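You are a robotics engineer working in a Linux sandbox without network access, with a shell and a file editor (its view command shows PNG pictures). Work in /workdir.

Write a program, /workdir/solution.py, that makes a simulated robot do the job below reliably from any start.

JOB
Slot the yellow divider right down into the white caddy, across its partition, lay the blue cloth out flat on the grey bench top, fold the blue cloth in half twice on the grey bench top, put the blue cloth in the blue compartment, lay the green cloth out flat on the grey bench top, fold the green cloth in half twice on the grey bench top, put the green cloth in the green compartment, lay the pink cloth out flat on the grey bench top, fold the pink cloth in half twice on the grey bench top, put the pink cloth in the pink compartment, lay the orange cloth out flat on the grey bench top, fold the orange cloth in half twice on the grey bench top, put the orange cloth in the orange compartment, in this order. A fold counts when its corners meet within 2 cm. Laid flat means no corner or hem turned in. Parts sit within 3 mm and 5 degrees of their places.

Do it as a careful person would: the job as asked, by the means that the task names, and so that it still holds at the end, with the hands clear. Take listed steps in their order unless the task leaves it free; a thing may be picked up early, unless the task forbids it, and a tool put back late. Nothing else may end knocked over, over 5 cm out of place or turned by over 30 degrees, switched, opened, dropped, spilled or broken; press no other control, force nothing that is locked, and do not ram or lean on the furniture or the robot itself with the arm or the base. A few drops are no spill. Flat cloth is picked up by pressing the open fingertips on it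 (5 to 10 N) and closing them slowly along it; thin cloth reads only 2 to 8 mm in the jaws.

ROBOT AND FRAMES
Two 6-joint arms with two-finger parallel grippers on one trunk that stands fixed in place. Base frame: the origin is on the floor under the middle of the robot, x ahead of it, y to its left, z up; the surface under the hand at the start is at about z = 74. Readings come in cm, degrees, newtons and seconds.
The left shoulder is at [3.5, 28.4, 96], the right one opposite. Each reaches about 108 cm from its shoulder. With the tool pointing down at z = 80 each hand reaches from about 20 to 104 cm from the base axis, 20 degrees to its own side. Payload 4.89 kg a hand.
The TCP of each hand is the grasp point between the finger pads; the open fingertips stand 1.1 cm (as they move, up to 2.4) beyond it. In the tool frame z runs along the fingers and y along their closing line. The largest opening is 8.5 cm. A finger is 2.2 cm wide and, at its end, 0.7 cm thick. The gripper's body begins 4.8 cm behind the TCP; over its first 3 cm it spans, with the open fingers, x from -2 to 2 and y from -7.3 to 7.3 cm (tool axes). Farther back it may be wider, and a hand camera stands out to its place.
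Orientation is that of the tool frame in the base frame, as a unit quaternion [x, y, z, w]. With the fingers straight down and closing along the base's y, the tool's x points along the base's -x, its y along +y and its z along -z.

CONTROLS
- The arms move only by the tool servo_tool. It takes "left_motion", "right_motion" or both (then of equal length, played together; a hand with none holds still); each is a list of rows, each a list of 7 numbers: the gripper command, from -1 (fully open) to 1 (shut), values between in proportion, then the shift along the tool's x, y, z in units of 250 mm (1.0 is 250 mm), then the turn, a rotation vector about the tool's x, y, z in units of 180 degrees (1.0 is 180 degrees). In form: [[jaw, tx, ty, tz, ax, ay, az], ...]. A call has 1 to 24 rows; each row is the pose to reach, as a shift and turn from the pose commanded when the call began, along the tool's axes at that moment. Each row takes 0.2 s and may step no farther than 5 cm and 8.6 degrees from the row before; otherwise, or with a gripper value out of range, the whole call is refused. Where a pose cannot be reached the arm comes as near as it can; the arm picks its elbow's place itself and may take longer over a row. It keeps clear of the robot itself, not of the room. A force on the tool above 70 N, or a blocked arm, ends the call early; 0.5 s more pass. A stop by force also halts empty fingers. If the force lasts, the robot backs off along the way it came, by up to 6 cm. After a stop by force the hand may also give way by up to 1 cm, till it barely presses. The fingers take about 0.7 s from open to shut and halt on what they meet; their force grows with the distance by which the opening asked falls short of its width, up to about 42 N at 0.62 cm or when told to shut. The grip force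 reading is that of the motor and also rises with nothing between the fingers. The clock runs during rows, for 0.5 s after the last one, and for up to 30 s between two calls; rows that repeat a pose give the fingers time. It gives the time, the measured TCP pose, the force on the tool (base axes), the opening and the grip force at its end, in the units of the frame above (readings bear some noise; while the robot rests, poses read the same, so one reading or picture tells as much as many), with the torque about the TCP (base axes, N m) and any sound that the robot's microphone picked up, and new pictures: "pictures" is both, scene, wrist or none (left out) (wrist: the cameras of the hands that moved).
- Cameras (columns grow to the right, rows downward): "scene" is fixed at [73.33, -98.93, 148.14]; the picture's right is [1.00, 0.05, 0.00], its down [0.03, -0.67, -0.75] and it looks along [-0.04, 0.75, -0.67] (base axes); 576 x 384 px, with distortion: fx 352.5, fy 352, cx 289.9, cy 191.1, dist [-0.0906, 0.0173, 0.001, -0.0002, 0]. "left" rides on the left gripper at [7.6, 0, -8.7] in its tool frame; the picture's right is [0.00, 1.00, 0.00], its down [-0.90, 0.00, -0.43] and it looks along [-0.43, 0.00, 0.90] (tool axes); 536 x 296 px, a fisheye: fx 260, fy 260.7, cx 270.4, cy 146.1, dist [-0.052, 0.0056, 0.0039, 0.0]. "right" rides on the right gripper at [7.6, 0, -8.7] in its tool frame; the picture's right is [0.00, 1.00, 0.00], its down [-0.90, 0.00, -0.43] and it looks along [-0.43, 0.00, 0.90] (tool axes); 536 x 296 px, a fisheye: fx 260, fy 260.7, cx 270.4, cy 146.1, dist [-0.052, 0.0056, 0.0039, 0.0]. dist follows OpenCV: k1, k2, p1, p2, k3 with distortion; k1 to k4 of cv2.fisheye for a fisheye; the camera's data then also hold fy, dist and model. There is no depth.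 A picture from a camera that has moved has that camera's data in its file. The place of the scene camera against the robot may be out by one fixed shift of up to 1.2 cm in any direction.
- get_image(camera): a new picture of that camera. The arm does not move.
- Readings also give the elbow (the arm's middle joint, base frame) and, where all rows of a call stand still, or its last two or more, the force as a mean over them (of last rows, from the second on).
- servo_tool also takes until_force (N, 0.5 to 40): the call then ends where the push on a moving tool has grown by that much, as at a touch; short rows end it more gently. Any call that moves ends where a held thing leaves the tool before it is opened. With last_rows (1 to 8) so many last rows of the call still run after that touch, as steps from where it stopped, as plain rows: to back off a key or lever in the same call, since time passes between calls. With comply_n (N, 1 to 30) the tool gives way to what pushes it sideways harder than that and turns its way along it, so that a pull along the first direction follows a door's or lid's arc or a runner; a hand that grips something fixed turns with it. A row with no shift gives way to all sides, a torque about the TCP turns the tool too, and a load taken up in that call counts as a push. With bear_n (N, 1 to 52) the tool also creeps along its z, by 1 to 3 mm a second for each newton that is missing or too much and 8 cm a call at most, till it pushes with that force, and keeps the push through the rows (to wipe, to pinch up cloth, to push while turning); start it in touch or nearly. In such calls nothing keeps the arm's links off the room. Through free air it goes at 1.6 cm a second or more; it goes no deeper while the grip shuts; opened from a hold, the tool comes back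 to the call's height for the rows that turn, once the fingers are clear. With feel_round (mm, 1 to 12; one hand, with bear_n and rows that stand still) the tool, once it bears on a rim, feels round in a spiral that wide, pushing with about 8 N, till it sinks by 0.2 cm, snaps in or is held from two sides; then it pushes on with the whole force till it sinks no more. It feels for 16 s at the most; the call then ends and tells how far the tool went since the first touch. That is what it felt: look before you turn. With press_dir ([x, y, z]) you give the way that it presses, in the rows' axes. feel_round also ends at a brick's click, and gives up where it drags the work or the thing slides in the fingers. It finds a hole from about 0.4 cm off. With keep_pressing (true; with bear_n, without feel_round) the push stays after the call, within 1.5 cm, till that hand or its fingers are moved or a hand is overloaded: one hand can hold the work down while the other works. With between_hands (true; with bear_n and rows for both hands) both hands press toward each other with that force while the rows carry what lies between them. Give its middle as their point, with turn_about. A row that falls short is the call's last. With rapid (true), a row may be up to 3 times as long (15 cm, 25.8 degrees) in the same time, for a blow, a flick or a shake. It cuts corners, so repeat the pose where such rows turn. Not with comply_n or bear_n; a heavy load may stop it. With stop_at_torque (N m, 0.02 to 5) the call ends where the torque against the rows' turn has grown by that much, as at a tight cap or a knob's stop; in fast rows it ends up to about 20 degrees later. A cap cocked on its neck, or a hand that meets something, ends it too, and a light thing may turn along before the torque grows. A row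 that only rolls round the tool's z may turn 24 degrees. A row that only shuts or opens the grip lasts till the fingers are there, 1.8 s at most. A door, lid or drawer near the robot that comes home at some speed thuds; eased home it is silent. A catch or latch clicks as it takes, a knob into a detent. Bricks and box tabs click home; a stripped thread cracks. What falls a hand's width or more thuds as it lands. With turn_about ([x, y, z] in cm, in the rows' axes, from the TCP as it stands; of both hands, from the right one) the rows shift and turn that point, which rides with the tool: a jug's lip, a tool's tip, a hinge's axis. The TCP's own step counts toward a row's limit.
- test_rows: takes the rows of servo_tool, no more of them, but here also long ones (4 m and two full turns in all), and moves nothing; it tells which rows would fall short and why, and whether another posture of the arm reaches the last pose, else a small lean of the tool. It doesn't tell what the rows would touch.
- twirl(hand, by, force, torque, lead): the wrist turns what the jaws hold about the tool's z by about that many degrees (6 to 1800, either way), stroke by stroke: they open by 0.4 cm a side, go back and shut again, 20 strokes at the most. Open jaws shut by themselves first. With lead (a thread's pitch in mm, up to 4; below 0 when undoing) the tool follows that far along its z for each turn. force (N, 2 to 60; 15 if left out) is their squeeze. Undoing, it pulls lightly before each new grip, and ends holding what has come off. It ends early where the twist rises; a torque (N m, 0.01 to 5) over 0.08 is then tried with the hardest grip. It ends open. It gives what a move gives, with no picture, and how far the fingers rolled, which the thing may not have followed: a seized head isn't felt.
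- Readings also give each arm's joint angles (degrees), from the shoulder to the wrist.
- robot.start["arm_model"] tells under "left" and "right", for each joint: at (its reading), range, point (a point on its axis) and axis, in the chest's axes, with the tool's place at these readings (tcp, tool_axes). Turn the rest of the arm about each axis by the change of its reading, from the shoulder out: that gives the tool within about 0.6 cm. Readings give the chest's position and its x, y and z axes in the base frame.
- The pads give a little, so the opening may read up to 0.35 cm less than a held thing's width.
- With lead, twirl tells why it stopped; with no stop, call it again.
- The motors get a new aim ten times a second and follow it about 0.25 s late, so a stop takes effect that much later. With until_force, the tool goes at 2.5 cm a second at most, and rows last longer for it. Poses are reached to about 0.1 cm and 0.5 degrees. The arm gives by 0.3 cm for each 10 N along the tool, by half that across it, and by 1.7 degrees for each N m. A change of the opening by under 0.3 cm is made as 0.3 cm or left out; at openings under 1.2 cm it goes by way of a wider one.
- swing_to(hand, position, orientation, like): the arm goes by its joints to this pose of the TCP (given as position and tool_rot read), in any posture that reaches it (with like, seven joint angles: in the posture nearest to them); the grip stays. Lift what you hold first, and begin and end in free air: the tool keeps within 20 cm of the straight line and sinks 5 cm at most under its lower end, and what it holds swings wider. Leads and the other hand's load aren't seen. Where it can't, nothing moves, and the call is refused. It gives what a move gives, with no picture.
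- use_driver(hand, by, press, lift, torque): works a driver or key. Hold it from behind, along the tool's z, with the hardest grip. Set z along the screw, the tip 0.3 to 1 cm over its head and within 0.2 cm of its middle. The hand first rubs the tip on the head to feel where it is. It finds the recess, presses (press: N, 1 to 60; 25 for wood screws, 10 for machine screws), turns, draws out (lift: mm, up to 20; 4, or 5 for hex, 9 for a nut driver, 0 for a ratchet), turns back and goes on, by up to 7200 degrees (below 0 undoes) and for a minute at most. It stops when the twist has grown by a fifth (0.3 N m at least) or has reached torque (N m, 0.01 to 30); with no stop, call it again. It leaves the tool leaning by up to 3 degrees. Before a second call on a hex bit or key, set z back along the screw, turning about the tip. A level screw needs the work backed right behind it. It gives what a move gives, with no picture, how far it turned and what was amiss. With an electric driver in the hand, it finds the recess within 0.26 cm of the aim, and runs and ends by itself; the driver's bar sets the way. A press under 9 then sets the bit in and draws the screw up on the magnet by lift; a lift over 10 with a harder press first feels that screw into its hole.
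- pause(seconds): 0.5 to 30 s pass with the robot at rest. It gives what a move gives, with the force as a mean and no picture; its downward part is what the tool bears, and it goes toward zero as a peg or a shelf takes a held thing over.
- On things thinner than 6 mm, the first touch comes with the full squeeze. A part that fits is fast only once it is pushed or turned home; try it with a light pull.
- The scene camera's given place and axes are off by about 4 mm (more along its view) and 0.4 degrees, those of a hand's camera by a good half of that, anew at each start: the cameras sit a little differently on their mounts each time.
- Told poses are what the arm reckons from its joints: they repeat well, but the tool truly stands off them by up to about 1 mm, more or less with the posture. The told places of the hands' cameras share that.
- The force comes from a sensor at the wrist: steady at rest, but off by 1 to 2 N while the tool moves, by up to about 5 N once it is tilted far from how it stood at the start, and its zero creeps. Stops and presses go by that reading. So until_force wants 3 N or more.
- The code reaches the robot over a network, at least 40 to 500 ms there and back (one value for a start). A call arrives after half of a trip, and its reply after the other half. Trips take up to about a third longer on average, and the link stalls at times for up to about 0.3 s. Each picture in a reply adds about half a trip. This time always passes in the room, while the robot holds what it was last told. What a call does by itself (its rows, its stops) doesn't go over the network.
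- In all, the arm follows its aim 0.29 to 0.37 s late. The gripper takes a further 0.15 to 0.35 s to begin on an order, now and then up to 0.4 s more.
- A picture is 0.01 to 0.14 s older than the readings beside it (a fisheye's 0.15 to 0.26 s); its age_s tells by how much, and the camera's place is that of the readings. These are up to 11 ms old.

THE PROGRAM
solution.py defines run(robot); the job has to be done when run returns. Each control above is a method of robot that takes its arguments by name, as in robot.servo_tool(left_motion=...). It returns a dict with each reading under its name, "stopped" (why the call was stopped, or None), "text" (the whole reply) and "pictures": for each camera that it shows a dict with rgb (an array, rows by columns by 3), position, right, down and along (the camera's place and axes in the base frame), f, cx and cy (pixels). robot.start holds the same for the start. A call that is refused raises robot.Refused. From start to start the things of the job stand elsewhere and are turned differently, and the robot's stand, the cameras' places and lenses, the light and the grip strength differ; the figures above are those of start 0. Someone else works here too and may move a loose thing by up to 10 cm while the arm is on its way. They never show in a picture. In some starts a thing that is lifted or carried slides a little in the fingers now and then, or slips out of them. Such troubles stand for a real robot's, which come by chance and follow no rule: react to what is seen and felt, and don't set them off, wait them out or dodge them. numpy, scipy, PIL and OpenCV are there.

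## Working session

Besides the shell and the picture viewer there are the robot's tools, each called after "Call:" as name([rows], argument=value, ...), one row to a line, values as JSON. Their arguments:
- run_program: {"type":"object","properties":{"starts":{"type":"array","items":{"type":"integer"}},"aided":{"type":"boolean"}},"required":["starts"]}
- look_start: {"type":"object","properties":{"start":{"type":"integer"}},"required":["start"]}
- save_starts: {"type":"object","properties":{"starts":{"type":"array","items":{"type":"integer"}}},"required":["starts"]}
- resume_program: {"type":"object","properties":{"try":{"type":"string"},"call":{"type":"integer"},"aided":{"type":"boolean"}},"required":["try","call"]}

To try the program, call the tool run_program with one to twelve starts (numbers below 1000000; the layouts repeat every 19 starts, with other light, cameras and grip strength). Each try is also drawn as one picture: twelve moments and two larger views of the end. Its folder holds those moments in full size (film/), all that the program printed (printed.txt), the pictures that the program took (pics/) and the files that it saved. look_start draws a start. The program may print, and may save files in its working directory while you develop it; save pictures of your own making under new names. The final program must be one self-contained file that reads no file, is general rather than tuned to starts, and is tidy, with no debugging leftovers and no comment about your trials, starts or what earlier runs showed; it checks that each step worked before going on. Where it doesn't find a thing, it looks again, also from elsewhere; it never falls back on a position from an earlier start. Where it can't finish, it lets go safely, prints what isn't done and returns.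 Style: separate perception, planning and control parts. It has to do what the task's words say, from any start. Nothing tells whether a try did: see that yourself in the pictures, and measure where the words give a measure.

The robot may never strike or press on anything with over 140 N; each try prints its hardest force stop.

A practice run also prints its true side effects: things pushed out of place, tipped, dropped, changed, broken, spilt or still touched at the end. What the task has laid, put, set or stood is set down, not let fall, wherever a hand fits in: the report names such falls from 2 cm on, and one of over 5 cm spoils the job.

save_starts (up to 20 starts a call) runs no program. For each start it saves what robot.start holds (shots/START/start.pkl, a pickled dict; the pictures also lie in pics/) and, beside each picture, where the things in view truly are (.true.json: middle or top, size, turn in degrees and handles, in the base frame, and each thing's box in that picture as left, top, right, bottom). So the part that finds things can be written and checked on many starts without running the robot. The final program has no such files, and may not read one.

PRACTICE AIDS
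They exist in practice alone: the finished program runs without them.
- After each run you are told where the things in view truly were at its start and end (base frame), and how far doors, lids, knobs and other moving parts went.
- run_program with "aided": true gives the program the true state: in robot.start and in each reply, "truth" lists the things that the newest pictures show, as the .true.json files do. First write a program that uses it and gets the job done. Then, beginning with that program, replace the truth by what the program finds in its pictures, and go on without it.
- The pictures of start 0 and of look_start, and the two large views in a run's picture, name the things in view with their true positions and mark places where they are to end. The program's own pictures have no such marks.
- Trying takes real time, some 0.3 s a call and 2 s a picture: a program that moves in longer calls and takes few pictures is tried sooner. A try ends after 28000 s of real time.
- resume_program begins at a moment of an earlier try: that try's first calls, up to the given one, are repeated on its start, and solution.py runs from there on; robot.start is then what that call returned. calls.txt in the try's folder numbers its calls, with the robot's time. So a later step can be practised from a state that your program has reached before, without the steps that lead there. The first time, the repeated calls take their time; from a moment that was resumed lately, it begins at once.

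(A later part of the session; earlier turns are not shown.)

Call:
run_program(starts=[209,210,211,212,213,215,216,218,220,222,226,227], aided=true)

```text
start 209: the program ran to its end; ended at 185 s after 75 calls; force stops 0; side effects: none; picture: runs/031_start209/film.png
truly, at the start (base frame, cm): yellow divider middle [64.0, -21.0, 77.2], turned -90.0 degrees; blue cloth middle [54.8, 20.2, 75.8], its own corners [[59.8, 21.9, 74.1], [52.1, 24.3, 74.1], [45.1, 11.2, 74.3], [65.0, 14.9, 74.1]], 36% lying open; grey bench top top [70.0, -12.7, 74.0], turned -90.0 degrees; blue compartment top [55.6, -33.6, 74.4], turned -90.0 degrees; green cloth middle [74.4, 30.7, 75.7], its own corners [[78.0, 31.1, 74.1], [74.8, 24.8, 74.1], [80.7, 28.3, 77.3], [77.4, 41.4, 74.1]], 24% lying open; green compartment top [55.6, -50.4, 74.4], turned -90.0 degrees; pink cloth middle [86.8, 13.5, 75.4], its own corners [[82.6, 21.9, 74.1], [83.2, 12.2, 74.1], [92.4, 2.2, 74.1], [97.4, 11.3, 74.5]], 29% lying open; pink compartment top [72.4, -33.6, 74.4], turned -90.0 degrees; orange cloth middle [86.2, -12.5, 75.5], its own corners [[84.2, -3.5, 74.1], [90.4, -11.4, 74.1], [91.0, -22.7, 74.5], [74.4, -9.6, 74.1]], 38% lying open; orange compartment top [72.4, -50.4, 74.4], turned -90.0 degrees; white cloth caddy middle [64.0, -42.0, 76.0], turned -90.0 degrees; divider stand middle [64.0, -21.0, 75.1], turned -90.0 degrees
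truly, at the end (base frame, cm): yellow divider middle [64.0, -21.0, 77.2], turned -90.0 degrees; blue cloth middle [56.2, -32.8, 74.9], its own corners [[49.9, -26.8, 74.7], [49.9, -27.2, 75.6], [49.8, -27.4, 75.5], [50.6, -27.0, 74.5]], 26% lying open; grey bench top top [70.0, -12.7, 74.0], turned -90.0 degrees; blue compartment top [55.6, -33.6, 74.4], turned -90.0 degrees; green cloth middle [74.4, 30.7, 75.7], its own corners [[78.0, 31.1, 74.1], [74.8, 24.8, 74.1], [80.7, 28.2, 77.2], [77.4, 41.4, 74.1]], 24% lying open; green compartment top [55.6, -50.4, 74.4], turned -90.0 degrees; pink cloth middle [86.8, 13.5, 75.3], its own corners [[82.6, 21.9, 74.1], [83.2, 12.2, 74.1], [92.4, 2.2, 74.1], [97.4, 11.3, 74.5]], 29% lying open; pink compartment top [72.4, -33.6, 74.4], turned -90.0 degrees; orange cloth middle [86.2, -12.5, 75.5], its own corners [[84.2, -3.5, 74.1], [90.4, -11.4, 74.1], [91.0, -22.7, 74.5], [74.4, -9.6, 74.1]], 38% lying open; orange compartment top [72.4, -50.4, 74.4], turned -90.0 degrees; white cloth caddy middle [64.0, -42.0, 76.0], turned -90.0 degrees; divider stand middle [64.0, -21.0, 75.1], turned -90.0 degrees

start 210: the program ran to its end; ended at 236 s after 83 calls; force stops 0; side effects: none; picture: runs/031_start210/film.png
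truly, at the start (base frame, cm): yellow divider middle [64.0, -16.0, 77.2], turned -90.0 degrees; blue cloth middle [54.8, 25.2, 75.8], its own corners [[59.8, 26.9, 74.1], [52.1, 29.3, 74.1], [45.1, 16.2, 74.3], [65.0, 19.9, 74.1]], 36% lying open; grey bench top top [70.0, -7.7, 74.0], turned -90.0 degrees; blue compartment top [55.6, -28.6, 74.4], turned -90.0 degrees; green cloth middle [74.2, 36.4, 75.7], its own corners [[77.2, 35.9, 74.1], [71.4, 27.7, 76.2], [79.7, 33.1, 78.0], [76.8, 47.6, 74.1]], 25% lying open; green compartment top [55.6, -45.4, 74.4], turned -90.0 degrees; pink cloth middle [90.0, 17.8, 75.4], its own corners [[85.2, 23.8, 74.1], [84.4, 16.0, 74.1], [97.6, 8.1, 74.1], [98.3, 11.3, 74.2]], 26% lying open; pink compartment top [72.4, -28.6, 74.4], turned -90.0 degrees; orange cloth middle [86.2, -7.5, 75.5], its own corners [[84.2, 1.5, 74.1], [90.4, -6.4, 74.1], [91.0, -17.7, 74.5], [74.4, -4.6, 74.1]], 38% lying open; orange compartment top [72.4, -45.4, 74.4], turned -90.0 degrees; divider stand middle [64.0, -16.0, 75.1], turned -90.0 degrees; white cloth caddy middle [64.0, -37.0, 76.0], turned -90.0 degrees
truly, at the end (base frame, cm): yellow divider middle [64.0, -16.0, 77.2], turned -90.0 degrees; blue cloth middle [60.4, 8.0, 74.2], its own corners [[49.5, 21.7, 74.4], [48.6, -2.5, 75.7], [67.3, -4.2, 75.2], [69.4, 19.0, 75.0]], 88% lying open; grey bench top top [70.0, -7.7, 74.0], turned -90.0 degrees; blue compartment top [55.6, -28.6, 74.4], turned -90.0 degrees; green cloth middle [74.2, 36.4, 75.7], its own corners [[77.2, 35.9, 74.1], [71.4, 27.7, 76.2], [79.7, 33.1, 78.0], [76.8, 47.6, 74.1]], 25% lying open; green compartment top [55.6, -45.4, 74.4], turned -90.0 degrees; pink cloth middle [90.0, 17.8, 75.4], its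 own corners [[85.2, 23.8, 74.1], [84.4, 16.0, 74.1], [97.6, 8.1, 74.1], [98.3, 11.3, 74.2]], 26% lying open; pink compartment top [72.4, -28.6, 74.4], turned -90.0 degrees; orange cloth middle [86.3, -7.5, 75.5], its own corners [[84.2, 1.6, 74.1], [90.4, -6.4, 74.1], [91.0, -17.7, 74.5], [74.5, -4.7, 74.1]], 37% lying open; orange compartment top [72.4, -45.4, 74.4], turned -90.0 degrees; divider stand middle [64.0, -16.0, 75.1], turned -90.0 degrees; white cloth caddy middle [64.0, -37.0, 76.0], turned -90.0 degrees

start 211: the program ran to its end; ended at 188 s after 74 calls; force stops 0; side effects: none; picture: runs/031_start211/film.png
truly, at the start (base frame, cm): yellow divider middle [59.0, -21.0, 77.2], turned -90.0 degrees; blue cloth middle [49.8, 20.2, 75.8], its own corners [[54.8, 21.9, 74.1], [47.1, 24.3, 74.1], [40.1, 11.2, 74.3], [60.0, 14.9, 74.1]], 36% lying open; grey bench top top [65.0, -12.7, 74.0], turned -90.0 degrees; blue compartment top [50.6, -33.6, 74.4], turned -90.0 degrees; green cloth middle [69.5, 30.8, 75.8], its own corners [[71.9, 30.5, 74.1], [69.9, 24.2, 74.3], [74.8, 31.1, 78.0], [73.6, 40.7, 74.1]], 22% lying open; green compartment top [50.6, -50.4, 74.4], turned -90.0 degrees; pink cloth middle [82.7, 11.2, 75.4], its own corners [[78.9, 18.0, 74.1], [79.5, 10.2, 74.1], [89.2, -0.3, 74.1], [80.2, 9.1, 75.0]], 22% lying open; pink compartment top [67.4, -33.6, 74.4], turned -90.0 degrees; orange cloth middle [81.2, -12.5, 75.5], its own corners [[79.2, -3.5, 74.1], [85.4, -11.4, 74.1], [86.0, -22.7, 74.5], [69.4, -9.6, 74.1]], 38% lying open; orange compartment top [67.4, -50.4, 74.4], turned -90.0 degrees; divider stand middle [59.0, -21.0, 75.1], turned -90.0 degrees; white cloth caddy middle [59.0, -42.0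, 76.0], turned -90.0 degrees
truly, at the end (base frame, cm): yellow divider middle [59.0, -21.0, 77.2], turned -90.0 degrees; blue cloth middle [50.4, -32.9, 74.8], its own corners [[43.7, -27.0, 74.7], [43.6, -27.8, 75.7], [44.8, -26.5, 75.5], [45.2, -26.8, 74.5]], 27% lying open; grey bench top top [65.0, -12.7, 74.0], turned -90.0 degrees; blue compartment top [50.6, -33.6, 74.4], turned -90.0 degrees; green cloth middle [69.5, 30.8, 75.8], its own corners [[71.9, 30.5, 74.1], [69.9, 24.2, 74.3], [74.8, 31.1, 78.0], [73.6, 40.7, 74.1]], 22% lying open; green compartment top [50.6, -50.4, 74.4], turned -90.0 degrees; pink cloth middle [82.7, 11.2, 75.4], its own corners [[78.9, 18.0, 74.1], [79.5, 10.2, 74.1], [89.2, -0.3, 74.1], [80.2, 9.1, 75.0]], 22% lying open; pink compartment top [67.4, -33.6, 74.4], turned -90.0 degrees; orange cloth middle [81.2, -12.5, 75.5], its own corners [[79.2, -3.5, 74.1], [85.4, -11.4, 74.1], [86.0, -22.7, 74.5], [69.4, -9.6, 74.1]], 38% lying open; orange compartment top [67.4, -50.4, 74.4], turned -90.0 degrees; divider stand middle [59.0, -21.0, 75.1], turned -90.0 degrees; white cloth caddy middle [59.0, -42.0, 76.0], turned -90.0 degrees

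start 212: the program ran to its end; ended at 191 s after 73 calls; force stops 0; side effects: none; picture: runs/031_start212/film.png
truly, at the start (base frame, cm): yellow divider middle [49.0, -21.0, 77.2], turned -90.0 degrees; blue cloth middle [39.7, 20.2, 75.8], its own corners [[44.8, 21.9, 74.1], [37.1, 24.3, 74.1], [30.1, 11.2, 74.3], [50.0, 14.9, 74.1]], 36% lying open; grey bench top top [55.0, -12.7, 74.0], turned -90.0 degrees; blue compartment top [40.6, -33.6, 74.4], turned -90.0 degrees; green cloth middle [60.5, 28.4, 75.6], its own corners [[64.4, 20.8, 74.1], [68.2, 32.6, 75.7], [51.0, 37.6, 74.1], [49.9, 19.9, 76.7]], 46% lying open; green compartment top [40.6, -50.4, 74.4], turned -90.0 degrees; pink cloth middle [67.0, 11.4, 75.5], its own corners [[63.3, 19.5, 74.1], [63.6, 12.1, 74.1], [72.3, -0.1, 74.1], [75.3, 4.7, 74.8]], 24% lying open; pink compartment top [57.4, -33.6, 74.4], turned -90.0 degrees; orange cloth middle [71.2, -12.5, 75.5], its own corners [[69.2, -3.4, 74.1], [75.4, -11.4, 74.1], [76.0, -22.7, 74.5], [59.4, -9.6, 74.1]], 38% lying open; orange compartment top [57.4, -50.4, 74.4], turned -90.0 degrees; white cloth caddy middle [49.0, -42.0, 76.0], turned -90.0 degrees; divider stand middle [49.0, -21.0, 75.1], turned -90.0 degrees
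truly, at the end (base frame, cm): yellow divider middle [49.0, -21.0, 77.2], turned -90.0 degrees; blue cloth middle [41.1, -33.3, 74.9], its own corners [[33.7, -27.9, 74.5], [34.3, -30.5, 75.7], [37.0, -25.8, 74.8], [35.4, -29.7, 74.5]], 27% lying open; grey bench top top [55.0, -12.7, 74.0], turned -90.0 degrees; blue compartment top [40.6, -33.6, 74.4], turned -90.0 degrees; green cloth middle [60.5, 28.3, 75.5], its own corners [[64.4, 20.8, 74.1], [68.2, 32.6, 75.7], [50.9, 37.7, 74.1], [49.6, 18.7, 74.5]], 49% lying open; green compartment top [40.6, -50.4, 74.4], turned -90.0 degrees; pink cloth middle [67.0, 11.3, 75.3], its own corners [[63.4, 19.5, 74.1], [63.6, 12.1, 74.1], [72.2, -0.1, 74.1], [74.6, 3.6, 75.0]], 24% lying open; pink compartment top [57.4, -33.6, 74.4], turned -90.0 degrees; orange cloth middle [71.2, -12.5, 75.5], its own corners [[69.2, -3.4, 74.1], [75.4, -11.4, 74.1], [76.0, -22.7, 74.5], [59.4, -9.8, 74.1]], 38% lying open; orange compartment top [57.4, -50.4, 74.4], turned -90.0 degrees; white cloth caddy middle [49.0, -42.0, 76.0], turned -90.0 degrees; divider stand middle [49.0, -21.0, 75.1], turned -90.0 degrees

start 213: the program ran to its end; ended at 198 s after 88 calls; force stops 0; side effects: none; picture: runs/031_start213/film.png
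truly, at the start (base frame, cm): yellow divider middle [54.0, -21.0, 77.2], turned -90.0 degrees; blue cloth middle [44.7, 20.2, 75.8], its own corners [[49.8, 21.9, 74.1], [42.1, 24.3, 74.1], [35.1, 11.2, 74.3], [55.0, 14.9, 74.1]], 36% lying open; grey bench top top [60.0, -12.7, 74.0], turned -90.0 degrees; blue compartment top [45.6, -33.6, 74.4], turned -90.0 degrees; green cloth middle [64.0, 30.7, 75.8], its own corners [[67.1, 31.2, 74.1], [64.9, 24.2, 74.1], [69.5, 27.5, 77.5], [69.0, 39.3, 74.1]], 23% lying open; green compartment top [45.6, -50.4, 74.4], turned -90.0 degrees; pink cloth middle [78.2, 12.8, 75.4], its own corners [[73.9, 19.5, 74.1], [71.7, 11.4, 74.1], [84.6, 2.1, 74.1], [87.1, 7.4, 74.5]], 29% lying open; pink compartment top [62.4, -33.6, 74.4], turned -90.0 degrees; orange cloth middle [76.2, -12.5, 75.5], its own corners [[74.2, -3.4, 74.1], [80.4, -11.4, 74.1], [81.0, -22.7, 74.5], [64.4, -9.6, 74.1]], 38% lying open; orange compartment top [62.4, -50.4, 74.4], turned -90.0 degrees; white cloth caddy middle [54.0, -42.0, 76.0], turned -90.0 degrees; divider stand middle [54.0, -21.0, 75.1], turned -90.0 degrees
truly, at the end (base frame, cm): yellow divider middle [54.0, -21.0, 77.2], turned -90.0 degrees; blue cloth middle [45.9, -32.9, 74.9], its own corners [[38.8, -27.6, 74.5], [40.4, -26.9, 76.0], [39.9, -27.0, 76.2], [40.8, -26.6, 74.5]], 27% lying open; grey bench top top [60.0, -12.7, 74.0], turned -90.0 degrees; blue compartment top [45.6, -33.6, 74.4], turned -90.0 degrees; green cloth middle [64.0, 30.7, 75.8], its own corners [[67.1, 31.2, 74.1], [64.9, 24.2, 74.1], [69.5, 27.5, 77.5], [69.0, 39.3, 74.1]], 23% lying open; green compartment top [45.6, -50.4, 74.4], turned -90.0 degrees; pink cloth middle [78.3, 12.8, 75.3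], its own corners [[73.9, 19.5, 74.1], [71.7, 11.4, 74.1], [84.6, 2.1, 74.1], [87.2, 7.4, 74.5]], 29% lying open; pink compartment top [62.4, -33.6, 74.4], turned -90.0 degrees; orange cloth middle [76.2, -12.5, 75.5], its own corners [[74.2, -3.4, 74.1], [80.4, -11.4, 74.1], [81.0, -22.7, 74.5], [64.4, -9.6, 74.1]], 38% lying open; orange compartment top [62.4, -50.4, 74.4], turned -90.0 degrees; white cloth caddy middle [54.0, -42.0, 76.0], turned -90.0 degrees; divider stand middle [54.0, -21.0, 75.1], turned -90.0 degrees

start 215: the program ran to its end; ended at 182 s after 77 calls; force stops 0; side effects: none; picture: runs/031_start215/film.png
truly, at the start (base frame, cm): yellow divider middle [64.0, -11.0, 77.2], turned -90.0 degrees; blue cloth middle [54.8, 30.2, 75.8], its own corners [[59.8, 31.9, 74.1], [52.1, 34.3, 74.1], [45.1, 21.2, 74.3], [65.0, 24.9, 74.1]], 36% lying open; grey bench top top [70.0, -2.7, 74.0], turned -90.0 degrees; blue compartment top [55.6, -23.6, 74.4], turned -90.0 degrees; green cloth middle [74.6, 41.8, 75.8], its own corners [[77.4, 41.0, 74.1], [74.8, 34.7, 75.9], [80.1, 39.5, 77.0], [76.5, 53.4, 74.1]], 23% lying open; green compartment top [55.6, -40.4, 74.4], turned -90.0 degrees; pink cloth middle [87.3, 23.2, 75.5], its own corners [[83.5, 29.7, 74.1], [82.3, 21.4, 74.1], [92.1, 11.0, 74.1], [97.1, 23.5, 74.5]], 30% lying open; pink compartment top [72.4, -23.6, 74.4], turned -90.0 degrees; orange cloth middle [86.2, -2.5, 75.5], its own corners [[84.2, 6.5, 74.1], [90.4, -1.4, 74.1], [91.0, -12.7, 74.5], [74.4, 0.4, 74.1]], 38% lying open; orange compartment top [72.4, -40.4, 74.4], turned -90.0 degrees; divider stand middle [64.0, -11.0, 75.1], turned -90.0 degrees; white cloth caddy middle [64.0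, -32.0, 76.0], turned -90.0 degrees
truly, at the end (base frame, cm): yellow divider middle [64.0, -11.0, 77.2], turned -90.0 degrees; blue cloth middle [52.4, -23.9, 76.7], its own corners [[44.6, -24.0, 74.3], [47.7, -19.3, 78.8], [57.2, -15.5, 75.6], [46.4, -25.3, 77.1]], 29% lying open; grey bench top top [70.0, -2.7, 74.0], turned -90.0 degrees; blue compartment top [55.6, -23.6, 74.4], turned -90.0 degrees; green cloth middle [74.6, 41.8, 75.8], its own corners [[77.4, 41.0, 74.1], [74.8, 34.7, 75.9], [80.1, 39.5, 77.0], [76.5, 53.4, 74.1]], 23% lying open; green compartment top [55.6, -40.4, 74.4], turned -90.0 degrees; pink cloth middle [87.4, 23.2, 75.5], its own corners [[83.5, 29.7, 74.1], [82.2, 21.4, 74.1], [92.1, 11.0, 74.1], [97.1, 23.5, 74.5]], 30% lying open; pink compartment top [72.4, -23.6, 74.4], turned -90.0 degrees; orange cloth middle [86.2, -2.5, 75.5], its own corners [[84.2, 6.5, 74.1], [90.4, -1.4, 74.1], [91.0, -12.7, 74.5], [74.4, 0.4, 74.1]], 38% lying open; orange compartment top [72.4, -40.4, 74.4], turned -90.0 degrees; white cloth caddy middle [64.0, -32.0, 76.0], turned -90.0 degrees; divider stand middle [64.0, -11.0, 75.1], turned -90.0 degrees

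start 216: the program ran to its end; ended at 164 s after 73 calls; force stops 0; side effects: none; picture: runs/031_start216/film.png
truly, at the start (base frame, cm): yellow divider middle [69.0, -21.0, 77.2], turned -90.0 degrees; blue cloth middle [59.8, 20.2, 75.8], its own corners [[64.8, 21.9, 74.1], [57.1, 24.3, 74.1], [50.1, 11.2, 74.3], [70.0, 14.9, 74.1]], 36% lying open; grey bench top top [75.0, -12.7, 74.0], turned -90.0 degrees; blue compartment top [60.6, -33.6, 74.4], turned -90.0 degrees; green cloth middle [78.9, 31.6, 75.9], its own corners [[82.5, 31.7, 74.1], [79.4, 25.6, 77.6], [84.2, 27.3, 76.5], [82.5, 41.9, 74.1]], 23% lying open; green compartment top [60.6, -50.4, 74.4], turned -90.0 degrees; pink cloth middle [89.5, 9.6, 75.3], its own corners [[85.5, 15.8, 74.3], [85.7, 7.3, 74.1], [94.9, -1.4, 74.1], [100.4, 7.4, 74.3]], 29% lying open; pink compartment top [77.4, -33.6, 74.4], turned -90.0 degrees; orange cloth middle [91.2, -12.5, 75.5], its own corners [[89.2, -3.5, 74.1], [95.4, -11.4, 74.1], [96.0, -22.7, 74.5], [79.4, -9.6, 74.1]], 38% lying open; orange compartment top [77.4, -50.4, 74.4], turned -90.0 degrees; white cloth caddy middle [69.0, -42.0, 76.0], turned -90.0 degrees; divider stand middle [69.0, -21.0, 75.1], turned -90.0 degrees
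truly, at the end (base frame, cm): yellow divider middle [69.0, -21.0, 77.2], turned -90.0 degrees; blue cloth middle [60.3, -32.4, 74.8], its own corners [[53.5, -26.5, 74.7], [53.3, -27.3, 75.7], [55.1, -26.2, 76.1], [55.1, -26.5, 74.5]], 28% lying open; grey bench top top [75.0, -12.7, 74.0], turned -90.0 degrees; blue compartment top [60.6, -33.6, 74.4], turned -90.0 degrees; green cloth middle [78.9, 31.6, 75.9], its own corners [[82.5, 31.7, 74.1], [79.4, 25.6, 77.6], [84.2, 27.3, 76.5], [82.5, 41.9, 74.1]], 23% lying open; green compartment top [60.6, -50.4, 74.4], turned -90.0 degrees; pink cloth middle [89.5, 9.6, 75.3], its own corners [[85.5, 15.8, 74.3], [85.7, 7.3, 74.1], [94.9, -1.4, 74.1], [100.4, 7.4, 74.3]], 30% lying open; pink compartment top [77.4, -33.6, 74.4], turned -90.0 degrees; orange cloth middle [91.2, -12.5, 75.5], its own corners [[89.2, -3.4, 74.1], [95.4, -11.4, 74.1], [96.0, -22.7, 74.5], [79.4, -9.6, 74.1]], 38% lying open; orange compartment top [77.4, -50.4, 74.4], turned -90.0 degrees; divider stand middle [69.0, -21.0, 75.1], turned -90.0 degrees; white cloth caddy middle [69.0, -42.0, 76.0], turned -90.0 degrees

start 218: the program ran to its end; ended at 177 s after 81 calls; force stops 0; side effects: none; picture: runs/031_start218/film.png
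truly, at the start (base frame, cm): yellow divider middle [54.0, -16.0, 77.2], turned -90.0 degrees; blue cloth middle [44.8, 25.2, 75.8], its own corners [[49.8, 26.9, 74.1], [42.1, 29.3, 74.1], [35.1, 16.2, 74.3], [55.0, 19.9, 74.1]], 36% lying open; grey bench top top [60.0, -7.7, 74.0], turned -90.0 degrees; blue compartment top [45.6, -28.6, 74.4], turned -90.0 degrees; green cloth middle [63.8, 36.5, 75.6], its own corners [[67.5, 36.3, 74.1], [65.3, 29.6, 74.3], [69.4, 35.0, 77.9], [67.6, 46.0, 74.1]], 23% lying open; green compartment top [45.6, -45.4, 74.4], turned -90.0 degrees; pink cloth middle [76.7, 16.8, 75.6], its own corners [[73.0, 23.8, 74.1], [71.7, 15.9, 74.1], [82.7, 5.8, 74.1], [85.5, 11.7, 75.4]], 24% lying open; pink compartment top [62.4, -28.6, 74.4], turned -90.0 degrees; orange cloth middle [76.2, -7.5, 75.5], its own corners [[74.2, 1.5, 74.1], [80.4, -6.4, 74.1], [81.0, -17.7, 74.5], [64.4, -4.6, 74.1]], 38% lying open; orange compartment top [62.4, -45.4, 74.4], turned -90.0 degrees; white cloth caddy middle [54.0, -37.0, 76.0], turned -90.0 degrees; divider stand middle [54.0, -16.0, 75.1], turned -90.0 degrees
truly, at the end (base frame, cm): yellow divider middle [54.0, -16.0, 77.2], turned -90.0 degrees; blue cloth middle [46.0, -27.5, 75.0], its own corners [[39.2, -22.3, 74.5], [39.4, -22.3, 75.3], [41.1, -20.5, 75.9], [42.0, -20.5, 75.3]], 27% lying open; grey bench top top [60.0, -7.7, 74.0], turned -90.0 degrees; blue compartment top [45.6, -28.6, 74.4], turned -90.0 degrees; green cloth middle [63.8, 36.5, 75.6], its own corners [[67.5, 36.3, 74.1], [65.3, 29.6, 74.3], [69.4, 35.0, 77.9], [67.6, 46.0, 74.1]], 23% lying open; green compartment top [45.6, -45.4, 74.4], turned -90.0 degrees; pink cloth middle [76.7, 16.9, 75.5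], its own corners [[73.0, 23.8, 74.1], [71.6, 16.0, 74.1], [82.7, 5.8, 74.1], [85.6, 11.7, 75.4]], 24% lying open; pink compartment top [62.4, -28.6, 74.4], turned -90.0 degrees; orange cloth middle [76.2, -7.5, 75.5], its own corners [[74.2, 1.5, 74.1], [80.4, -6.4, 74.1], [81.0, -17.7, 74.5], [64.4, -4.6, 74.1]], 38% lying open; orange compartment top [62.4, -45.4, 74.4], turned -90.0 degrees; white cloth caddy middle [54.0, -37.0, 76.0], turned -90.0 degrees; divider stand middle [54.0, -16.0, 75.1], turned -90.0 degrees

start 220: the program ran to its end; ended at 177 s after 75 calls; force stops 0; side effects: none; picture: runs/031_start220/film.png
truly, at the start (base frame, cm): yellow divider middle [64.0, -26.0, 77.2], turned -90.0 degrees; blue cloth middle [54.7, 15.2, 75.8], its own corners [[59.8, 16.9, 74.1], [52.1, 19.4, 74.1], [45.1, 6.2, 74.3], [65.0, 9.9, 74.1]], 36% lying open; grey bench top top [70.0, -17.7, 74.0], turned -90.0 degrees; blue compartment top [55.6, -38.6, 74.4], turned -90.0 degrees; green cloth middle [74.5, 26.7, 75.8], its own corners [[77.3, 26.2, 74.1], [75.3, 19.3, 74.4], [79.8, 23.8, 78.0], [75.1, 38.8, 74.1]], 23% lying open; green compartment top [55.6, -55.4, 74.4], turned -90.0 degrees; pink cloth middle [85.3, 7.6, 75.2], its own corners [[81.3, 14.0, 74.1], [80.4, 6.9, 74.1], [90.2, -4.0, 74.1], [94.1, 2.7, 75.3]], 25% lying open; pink compartment top [72.4, -38.6, 74.4], turned -90.0 degrees; orange cloth middle [86.2, -17.5, 75.5], its own corners [[84.2, -8.4, 74.1], [90.4, -16.4, 74.1], [91.0, -27.7, 74.5], [74.4, -14.6, 74.1]], 38% lying open; orange compartment top [72.4, -55.4, 74.4], turned -90.0 degrees; divider stand middle [64.0, -26.0, 75.1], turned -90.0 degrees; white cloth caddy middle [64.0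, -47.0, 76.0], turned -90.0 degrees
truly, at the end (base frame, cm): yellow divider middle [64.0, -26.0, 77.2], turned -90.0 degrees; blue cloth middle [55.8, -37.5, 74.8], its own corners [[48.0, -32.8, 74.5], [50.6, -30.9, 75.6], [51.1, -30.5, 75.6], [49.7, -32.2, 74.5]], 28% lying open; grey bench top top [70.0, -17.7, 74.0], turned -90.0 degrees; blue compartment top [55.6, -38.6, 74.4], turned -90.0 degrees; green cloth middle [74.5, 26.7, 75.8], its own corners [[77.3, 26.2, 74.1], [75.3, 19.3, 74.4], [79.8, 23.8, 78.0], [75.1, 38.8, 74.1]], 23% lying open; green compartment top [55.6, -55.4, 74.4], turned -90.0 degrees; pink cloth middle [85.3, 7.6, 75.2], its own corners [[81.3, 14.0, 74.1], [80.1, 7.1, 74.1], [90.2, -4.0, 74.1], [94.1, 2.5, 75.3]], 26% lying open; pink compartment top [72.4, -38.6, 74.4], turned -90.0 degrees; orange cloth middle [86.2, -17.5, 75.5], its own corners [[84.2, -8.4, 74.1], [90.4, -16.4, 74.1], [91.0, -27.7, 74.5], [74.4, -14.6, 74.1]], 38% lying open; orange compartment top [72.4, -55.4, 74.4], turned -90.0 degrees; white cloth caddy middle [64.0, -47.0, 76.0], turned -90.0 degrees; divider stand middle [64.0, -26.0, 75.1], turned -90.0 degrees

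start 222: the program ran to its end; ended at 200 s after 75 calls; force stops 0; side effects: none; picture: runs/031_start222/film.png
truly, at the start (base frame, cm): yellow divider middle [69.0, -16.0, 77.2], turned -90.0 degrees; blue cloth middle [59.7, 25.2, 75.8], its own corners [[64.8, 26.9, 74.1], [57.1, 29.4, 74.1], [50.1, 16.2, 74.3], [70.0, 19.9, 74.1]], 36% lying open; grey bench top top [75.0, -7.7, 74.0], turned -90.0 degrees; blue compartment top [60.6, -28.6, 74.4], turned -90.0 degrees; green cloth middle [78.7, 36.3, 75.7], its own corners [[82.2, 36.0, 74.1], [80.5, 29.7, 74.4], [83.6, 34.7, 79.4], [82.6, 47.0, 74.1]], 27% lying open; green compartment top [60.6, -45.4, 74.4], turned -90.0 degrees; pink cloth middle [92.3, 18.5, 75.3], its own corners [[86.2, 22.8, 74.3], [85.2, 16.6, 74.1], [100.9, 10.0, 74.1], [101.8, 12.9, 74.2]], 27% lying open; pink compartment top [77.4, -28.6, 74.4], turned -90.0 degrees; orange cloth middle [91.2, -7.5, 75.5], its own corners [[89.2, 1.6, 74.1], [95.4, -6.4, 74.1], [96.0, -17.7, 74.5], [79.4, -4.6, 74.1]], 38% lying open; orange compartment top [77.4, -45.4, 74.4], turned -90.0 degrees; white cloth caddy middle [69.0, -37.0, 76.0], turned -90.0 degrees; divider stand middle [69.0, -16.0, 75.1], turned -90.0 degrees
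truly, at the end (base frame, cm): yellow divider middle [69.0, -16.0, 77.2], turned -90.0 degrees; blue cloth middle [60.9, -28.0, 74.8], its own corners [[54.4, -22.6, 74.7], [54.4, -22.4, 75.7], [54.8, -21.8, 75.7], [54.6, -22.7, 74.5]], 27% lying open; grey bench top top [75.0, -7.7, 74.0], turned -90.0 degrees; blue compartment top [60.6, -28.6, 74.4], turned -90.0 degrees; green cloth middle [78.7, 36.3, 75.7], its own corners [[82.2, 36.0, 74.1], [80.5, 29.7, 74.4], [83.6, 34.7, 79.4], [82.6, 47.0, 74.1]], 27% lying open; green compartment top [60.6, -45.4, 74.4], turned -90.0 degrees; pink cloth middle [92.3, 18.5, 75.3], its own corners [[86.2, 22.8, 74.3], [85.2, 16.6, 74.1], [100.9, 10.0, 74.1], [101.8, 12.9, 74.2]], 27% lying open; pink compartment top [77.4, -28.6, 74.4], turned -90.0 degrees; orange cloth middle [91.2, -7.5, 75.5], its own corners [[89.2, 1.6, 74.1], [95.4, -6.4, 74.1], [96.0, -17.7, 74.5], [79.4, -4.6, 74.1]], 38% lying open; orange compartment top [77.4, -45.4, 74.4], turned -90.0 degrees; white cloth caddy middle [69.0, -37.0, 76.0], turned -90.0 degrees; divider stand middle [69.0, -16.0, 75.1], turned -90.0 degrees

start 226: the program ran to its end; ended at 210 s after 89 calls; force stops 0; side effects: none; picture: runs/031_start226/film.png
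truly, at the start (base frame, cm): yellow divider middle [54.0, -26.0, 77.2], turned -90.0 degrees; blue cloth middle [44.8, 15.2, 75.8], its own corners [[49.8, 16.9, 74.1], [42.1, 19.3, 74.1], [35.1, 6.2, 74.3], [55.0, 9.9, 74.1]], 36% lying open; grey bench top top [60.0, -17.7, 74.0], turned -90.0 degrees; blue compartment top [45.6, -38.6, 74.4], turned -90.0 degrees; green cloth middle [70.9, 23.4, 75.6], its own corners [[75.9, 22.5, 74.1], [68.7, 16.3, 74.1], [75.5, 20.4, 76.1], [79.1, 30.3, 74.1]], 25% lying open; green compartment top [45.6, -55.4, 74.4], turned -90.0 degrees; pink cloth middle [74.9, 4.0, 75.2], its own corners [[70.5, 10.0, 74.2], [66.8, 4.4, 74.1], [80.3, -7.6, 74.3], [82.1, -4.0, 74.2]], 28% lying open; pink compartment top [62.4, -38.6, 74.4], turned -90.0 degrees; orange cloth middle [76.2, -17.5, 75.5], its own corners [[74.2, -8.5, 74.1], [80.4, -16.4, 74.1], [81.0, -27.7, 74.5], [64.4, -14.6, 74.1]], 38% lying open; orange compartment top [62.4, -55.4, 74.4], turned -90.0 degrees; white cloth caddy middle [54.0, -47.0, 76.0], turned -90.0 degrees; divider stand middle [54.0, -26.0, 75.1], turned -90.0 degrees
truly, at the end (base frame, cm): yellow divider middle [54.0, -26.0, 77.2], turned -90.0 degrees; blue cloth middle [44.6, -39.8, 75.4], its own corners [[34.9, -40.4, 78.5], [38.0, -38.5, 76.1], [44.2, -33.1, 74.8], [37.5, -38.2, 77.9]], 31% lying open; grey bench top top [60.0, -17.7, 74.0], turned -90.0 degrees; blue compartment top [45.6, -38.6, 74.4], turned -90.0 degrees; green cloth middle [71.3, 23.4, 75.5], its own corners [[76.4, 21.8, 74.1], [68.8, 16.2, 74.1], [76.6, 21.4, 75.0], [79.1, 30.5, 74.1]], 25% lying open; green compartment top [45.6, -55.4, 74.4], turned -90.0 degrees; pink cloth middle [74.9, 4.0, 75.1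], its own corners [[70.5, 10.0, 74.2], [66.8, 4.5, 74.1], [80.3, -7.6, 74.3], [82.1, -4.0, 74.2]], 28% lying open; pink compartment top [62.4, -38.6, 74.4], turned -90.0 degrees; orange cloth middle [76.2, -17.5, 75.5], its own corners [[74.2, -8.5, 74.1], [80.4, -16.4, 74.1], [81.0, -27.7, 74.5], [64.4, -14.6, 74.1]], 38% lying open; orange compartment top [62.4, -55.4, 74.4], turned -90.0 degrees; white cloth caddy middle [54.0, -47.0, 76.0], turned -90.0 degrees; divider stand middle [54.0, -26.0, 75.1], turned -90.0 degrees

start 227: the program ran to its end; ended at 182 s after 75 calls; force stops 0; side effects: none; picture: runs/031_start227/film.png
truly, at the start (base frame, cm): yellow divider middle [69.0, -31.0, 77.2], turned -90.0 degrees; blue cloth middle [59.8, 10.2, 75.8], its own corners [[64.8, 11.9, 74.1], [57.1, 14.4, 74.1], [50.1, 1.2, 74.3], [70.0, 4.9, 74.1]], 36% lying open; grey bench top top [75.0, -22.7, 74.0], turned -90.0 degrees; blue compartment top [60.6, -43.6, 74.4], turned -90.0 degrees; green cloth middle [78.9, 21.3, 75.7], its own corners [[82.6, 21.0, 74.1], [79.7, 14.3, 74.1], [84.7, 22.3, 79.0], [82.0, 32.5, 74.1]], 26% lying open; green compartment top [60.6, -60.4, 74.4], turned -90.0 degrees; pink cloth middle [90.8, 3.2, 75.5], its own corners [[84.7, 9.0, 74.5], [80.3, 3.9, 74.1], [98.4, -5.8, 74.1], [101.1, 4.2, 74.3]], 35% lying open; pink compartment top [77.4, -43.6, 74.4], turned -90.0 degrees; orange cloth middle [91.2, -22.5, 75.5], its own corners [[89.2, -13.4, 74.1], [95.4, -21.4, 74.1], [96.0, -32.7, 74.5], [79.5, -19.6, 74.1]], 38% lying open; orange compartment top [77.4, -60.4, 74.4], turned -90.0 degrees; divider stand middle [69.0, -31.0, 75.1], turned -90.0 degrees; white cloth caddy middle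 [69.0, -52.0, 76.0], turned -90.0 degrees
truly, at the end (base frame, cm): yellow divider middle [69.0, -31.0, 77.2], turned -90.0 degrees; blue cloth middle [61.1, -42.4, 74.9], its own corners [[54.7, -36.6, 74.5], [55.1, -35.7, 74.9], [57.1, -35.5, 77.3], [56.5, -36.1, 74.5]], 28% lying open; grey bench top top [75.0, -22.7, 74.0], turned -90.0 degrees; blue compartment top [60.6, -43.6, 74.4], turned -90.0 degrees; green cloth middle [78.9, 21.3, 75.7], its own corners [[82.6, 21.0, 74.1], [79.7, 14.3, 74.1], [84.7, 22.3, 79.0], [82.0, 32.5, 74.1]], 26% lying open; green compartment top [60.6, -60.4, 74.4], turned -90.0 degrees; pink cloth middle [90.7, 3.2, 75.4], its own corners [[84.7, 9.0, 74.5], [80.0, 4.0, 74.1], [98.4, -5.8, 74.1], [101.1, 4.2, 74.3]], 35% lying open; pink compartment top [77.4, -43.6, 74.4], turned -90.0 degrees; orange cloth middle [91.2, -22.5, 75.5], its own corners [[89.2, -13.4, 74.1], [95.4, -21.4, 74.1], [96.0, -32.7, 74.5], [79.5, -19.6, 74.1]], 38% lying open; orange compartment top [77.4, -60.4, 74.4], turned -90.0 degrees; white cloth caddy middle [69.0, -52.0, 76.0], turned -90.0 degrees; divider stand middle [69.0, -31.0, 75.1], turned -90.0 degrees
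```

```bash
cd /workdir; cat > rr.sh <<'E'
#!/bin/bash
for d in runs/$1_*; do echo -n "${d: -3} "; grep -h "^RES" $d/log.txt | sed -E "s/[(),']//g" | cut -c5-200; done
E
chmod +x rr.sh; ./rr.sh 031
```

```text
209 w 5.3 mid 3.4 46 p.61/.32[10.4 10.5 11.2 9.8] q.61[9.8 9.9 10.9 9.1] h.35 hang [10.3 10.6 11.0 8.9] 
    MAX 5.3 long[-0.2 -0.2 -5.2] lat[0.3 0.4 -1.2] z[0.8 0.9 0.1 0.1] E-0.3 top 2.5
   stow [[0.35]] MAX 0.9 long[-0.1 -0.1 -0.8] lat[0.2 0.6 0.4] z[1.5 1.6 0.7 0.5]
210   File "solution.py" line 1609 in lay_flat     raise Trouble"it would not lie flat" <run_path>.Trouble: it would not lie flat 
211 w 4.2 mid 3.4 46 p.44/.53[10.5 10.9 11.5 9.5] q.48[10.1 11.0 11.3 9.3] h.27 hang [10.3 11.7 11.9 9.9] 
    MAX 3.6 long[1.4 1.1 -1.8] lat[-1.5 -1.2 0.1] z[1.1 1.1 0.1 0.4] E0.9 top 2.9
   stow [[0.27]] MAX 1.9 long[1.2 1.1 -0.4] lat[-1.3 -0.5 -0.3] z[1.5 1.7 0.7 0.5]
212 w 3.0 two 3.0 46 p.33/.53[11.0 11.2 12.3 11.5] q.53/.55[10.3 10.6 11.9 10.8] h.24/.33 hang [10.2 12.8 12.8 10.3] 
    MAX 5.0 long[2.0 2.9 -0.9] lat[-4.1 -3.0 0.0] z[1.0 1.2 0.1 0.3] E2.9 top 2.5
   stow [[0.33]] MAX 5.4 long[2.7 3.3 1.6] lat[-4.7 -2.1 -3.9] z[0.8 1.7 0.5 0.5]
213 w 5.3 mid 3.4 59 p.36/.43[10.1 9.9 11.2 9.4] q.48[9.9 9.8 11.5 9.3] h.41 hang [10.2 9.9 12.3 9.4] 
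    MAX 3.7 long[-0.4 1.2 -2.5] lat[0.0 -0.9 -1.1] z[2.1 1.8 0.1 0.1] E0.5 top 2.3
   stow [[0.41]] MAX 2.2 long[-0.5 1.1 -0.9] lat[0.1 -0.6 0.4] z[2.2 2.0 0.5 0.5]
215 w 3.0 mid 3.6 49 p.20/.43[11.5 11.3 11.8 11.0] q.84[10.4 10.4 11.6 10.8] h.84 hang [10.4 11.8 12.6 11.4] 
    MAX 10.3 long[6.5 -0.4 -0.7] lat[-7.3 -4.2 0.1] z[0.7 0.5 0.1 0.1] E7.6 top 3.7
   stow [[0.6]] MAX 15.2 long[9.5 12.6 10.8] lat[-3.8 -8.5 -9.8] z[1.6 4.8 0.3 3.1]
216 w 4.2 mid 3.4 46 p.49/.56[10.9 11.0 11.6 11.2] q.40[10.0 10.9 11.3 10.2] h.36 hang [10.5 11.8 11.9 10.2] 
    MAX 3.1 long[1.2 0.9 -1.7] lat[-1.2 -1.1 -2.2] z[1.6 0.7 0.1 0.1] E0.3 top 2.8
   stow [[0.29]] MAX 2.1 long[1.8 1.6 -0.0] lat[-1.1 -0.3 -0.3] z[2.1 1.7 0.7 0.5]
218 w 3.0 two 3.0 53 p.28/.40[11.3 11.1 11.7 10.7] q.24/.64[10.6 10.8 11.6 10.7] h.24/.36 hang [11.1 12.8 12.8 10.2] 
    MAX 4.3 long[1.5 1.5 -1.8] lat[-2.3 -2.6 0.2] z[1.6 0.9 0.1 0.2] E1.4 top 2.4
   stow [[0.36]] MAX 3.3 long[1.7 1.9 -0.9] lat[-1.8 -1.8 0.0] z[1.9 1.3 0.5 1.3]
220 w 5.3 mid 3.4 46 p.44/.48[10.0 10.2 10.2 9.5] q.44[10.2 10.4 11.1 9.8] h.44 hang [9.9 10.3 12.6 10.0] 
    MAX 3.5 long[-0.0 2.0 -1.1] lat[-0.3 -2.1 -0.5] z[1.2 1.1 0.1 0.1] E1.5 top 2.4
   stow [[0.39]] MAX 3.9 long[0.5 3.1 1.4] lat[-0.4 -2.3 -1.7] z[1.6 1.6 0.5 0.5]
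222 w 3.0 mid 3.6 47 p.23/.52[11.3 11.2 11.7 11.3] q.49[11.1 11.2 12.0 11.5] h.49 hang [11.0 12.0 12.6 11.8] 
    MAX 1.9 long[0.5 0.7 -0.7] lat[-1.0 -1.8 -1.2] z[0.8 0.9 0.1 0.1] E0.6 top 2.1
   stow [[0.32]] MAX 0.9 long[0.4 0.4 0.2] lat[-0.6 -0.8 -0.9] z[1.7 1.7 0.7 0.5]
226 w 4.2 mid 3.4 61 p.52/.18[10.2 10.8 11.2 10.1] q.81[10.6 11.1 11.6 10.3] h.81 hang [11.8 11.8 11.9 10.0] 
    MAX 9.6 long[5.6 -2.7 -1.4] lat[-6.0 -6.7 0.5] z[1.0 0.2 0.1 0.1] E6.7 top 4.3
   stow [[0.44]] MAX 11.8 long[6.2 9.3 6.7] lat[-5.4 -7.3 -5.1] z[0.8 2.1 4.5 3.9]
227 w 3.0 two 3.0 47 p.21/.53[11.5 11.1 11.9 11.1] q.23/.61[10.7 10.9 11.5 10.4] h.23/.32 hang [11.4 12.8 12.8 10.8] 
    MAX 5.0 long[1.3 1.7 -1.8] lat[-2.1 -3.2 0.4] z[1.6 0.5 0.1 0.1] E2.3 top 2.3
   stow [[0.27]] MAX 2.6 long[2.0 2.4 0.6] lat[-0.2 -1.1 -0.6] z[3.3 0.9 0.5 0.5]
```

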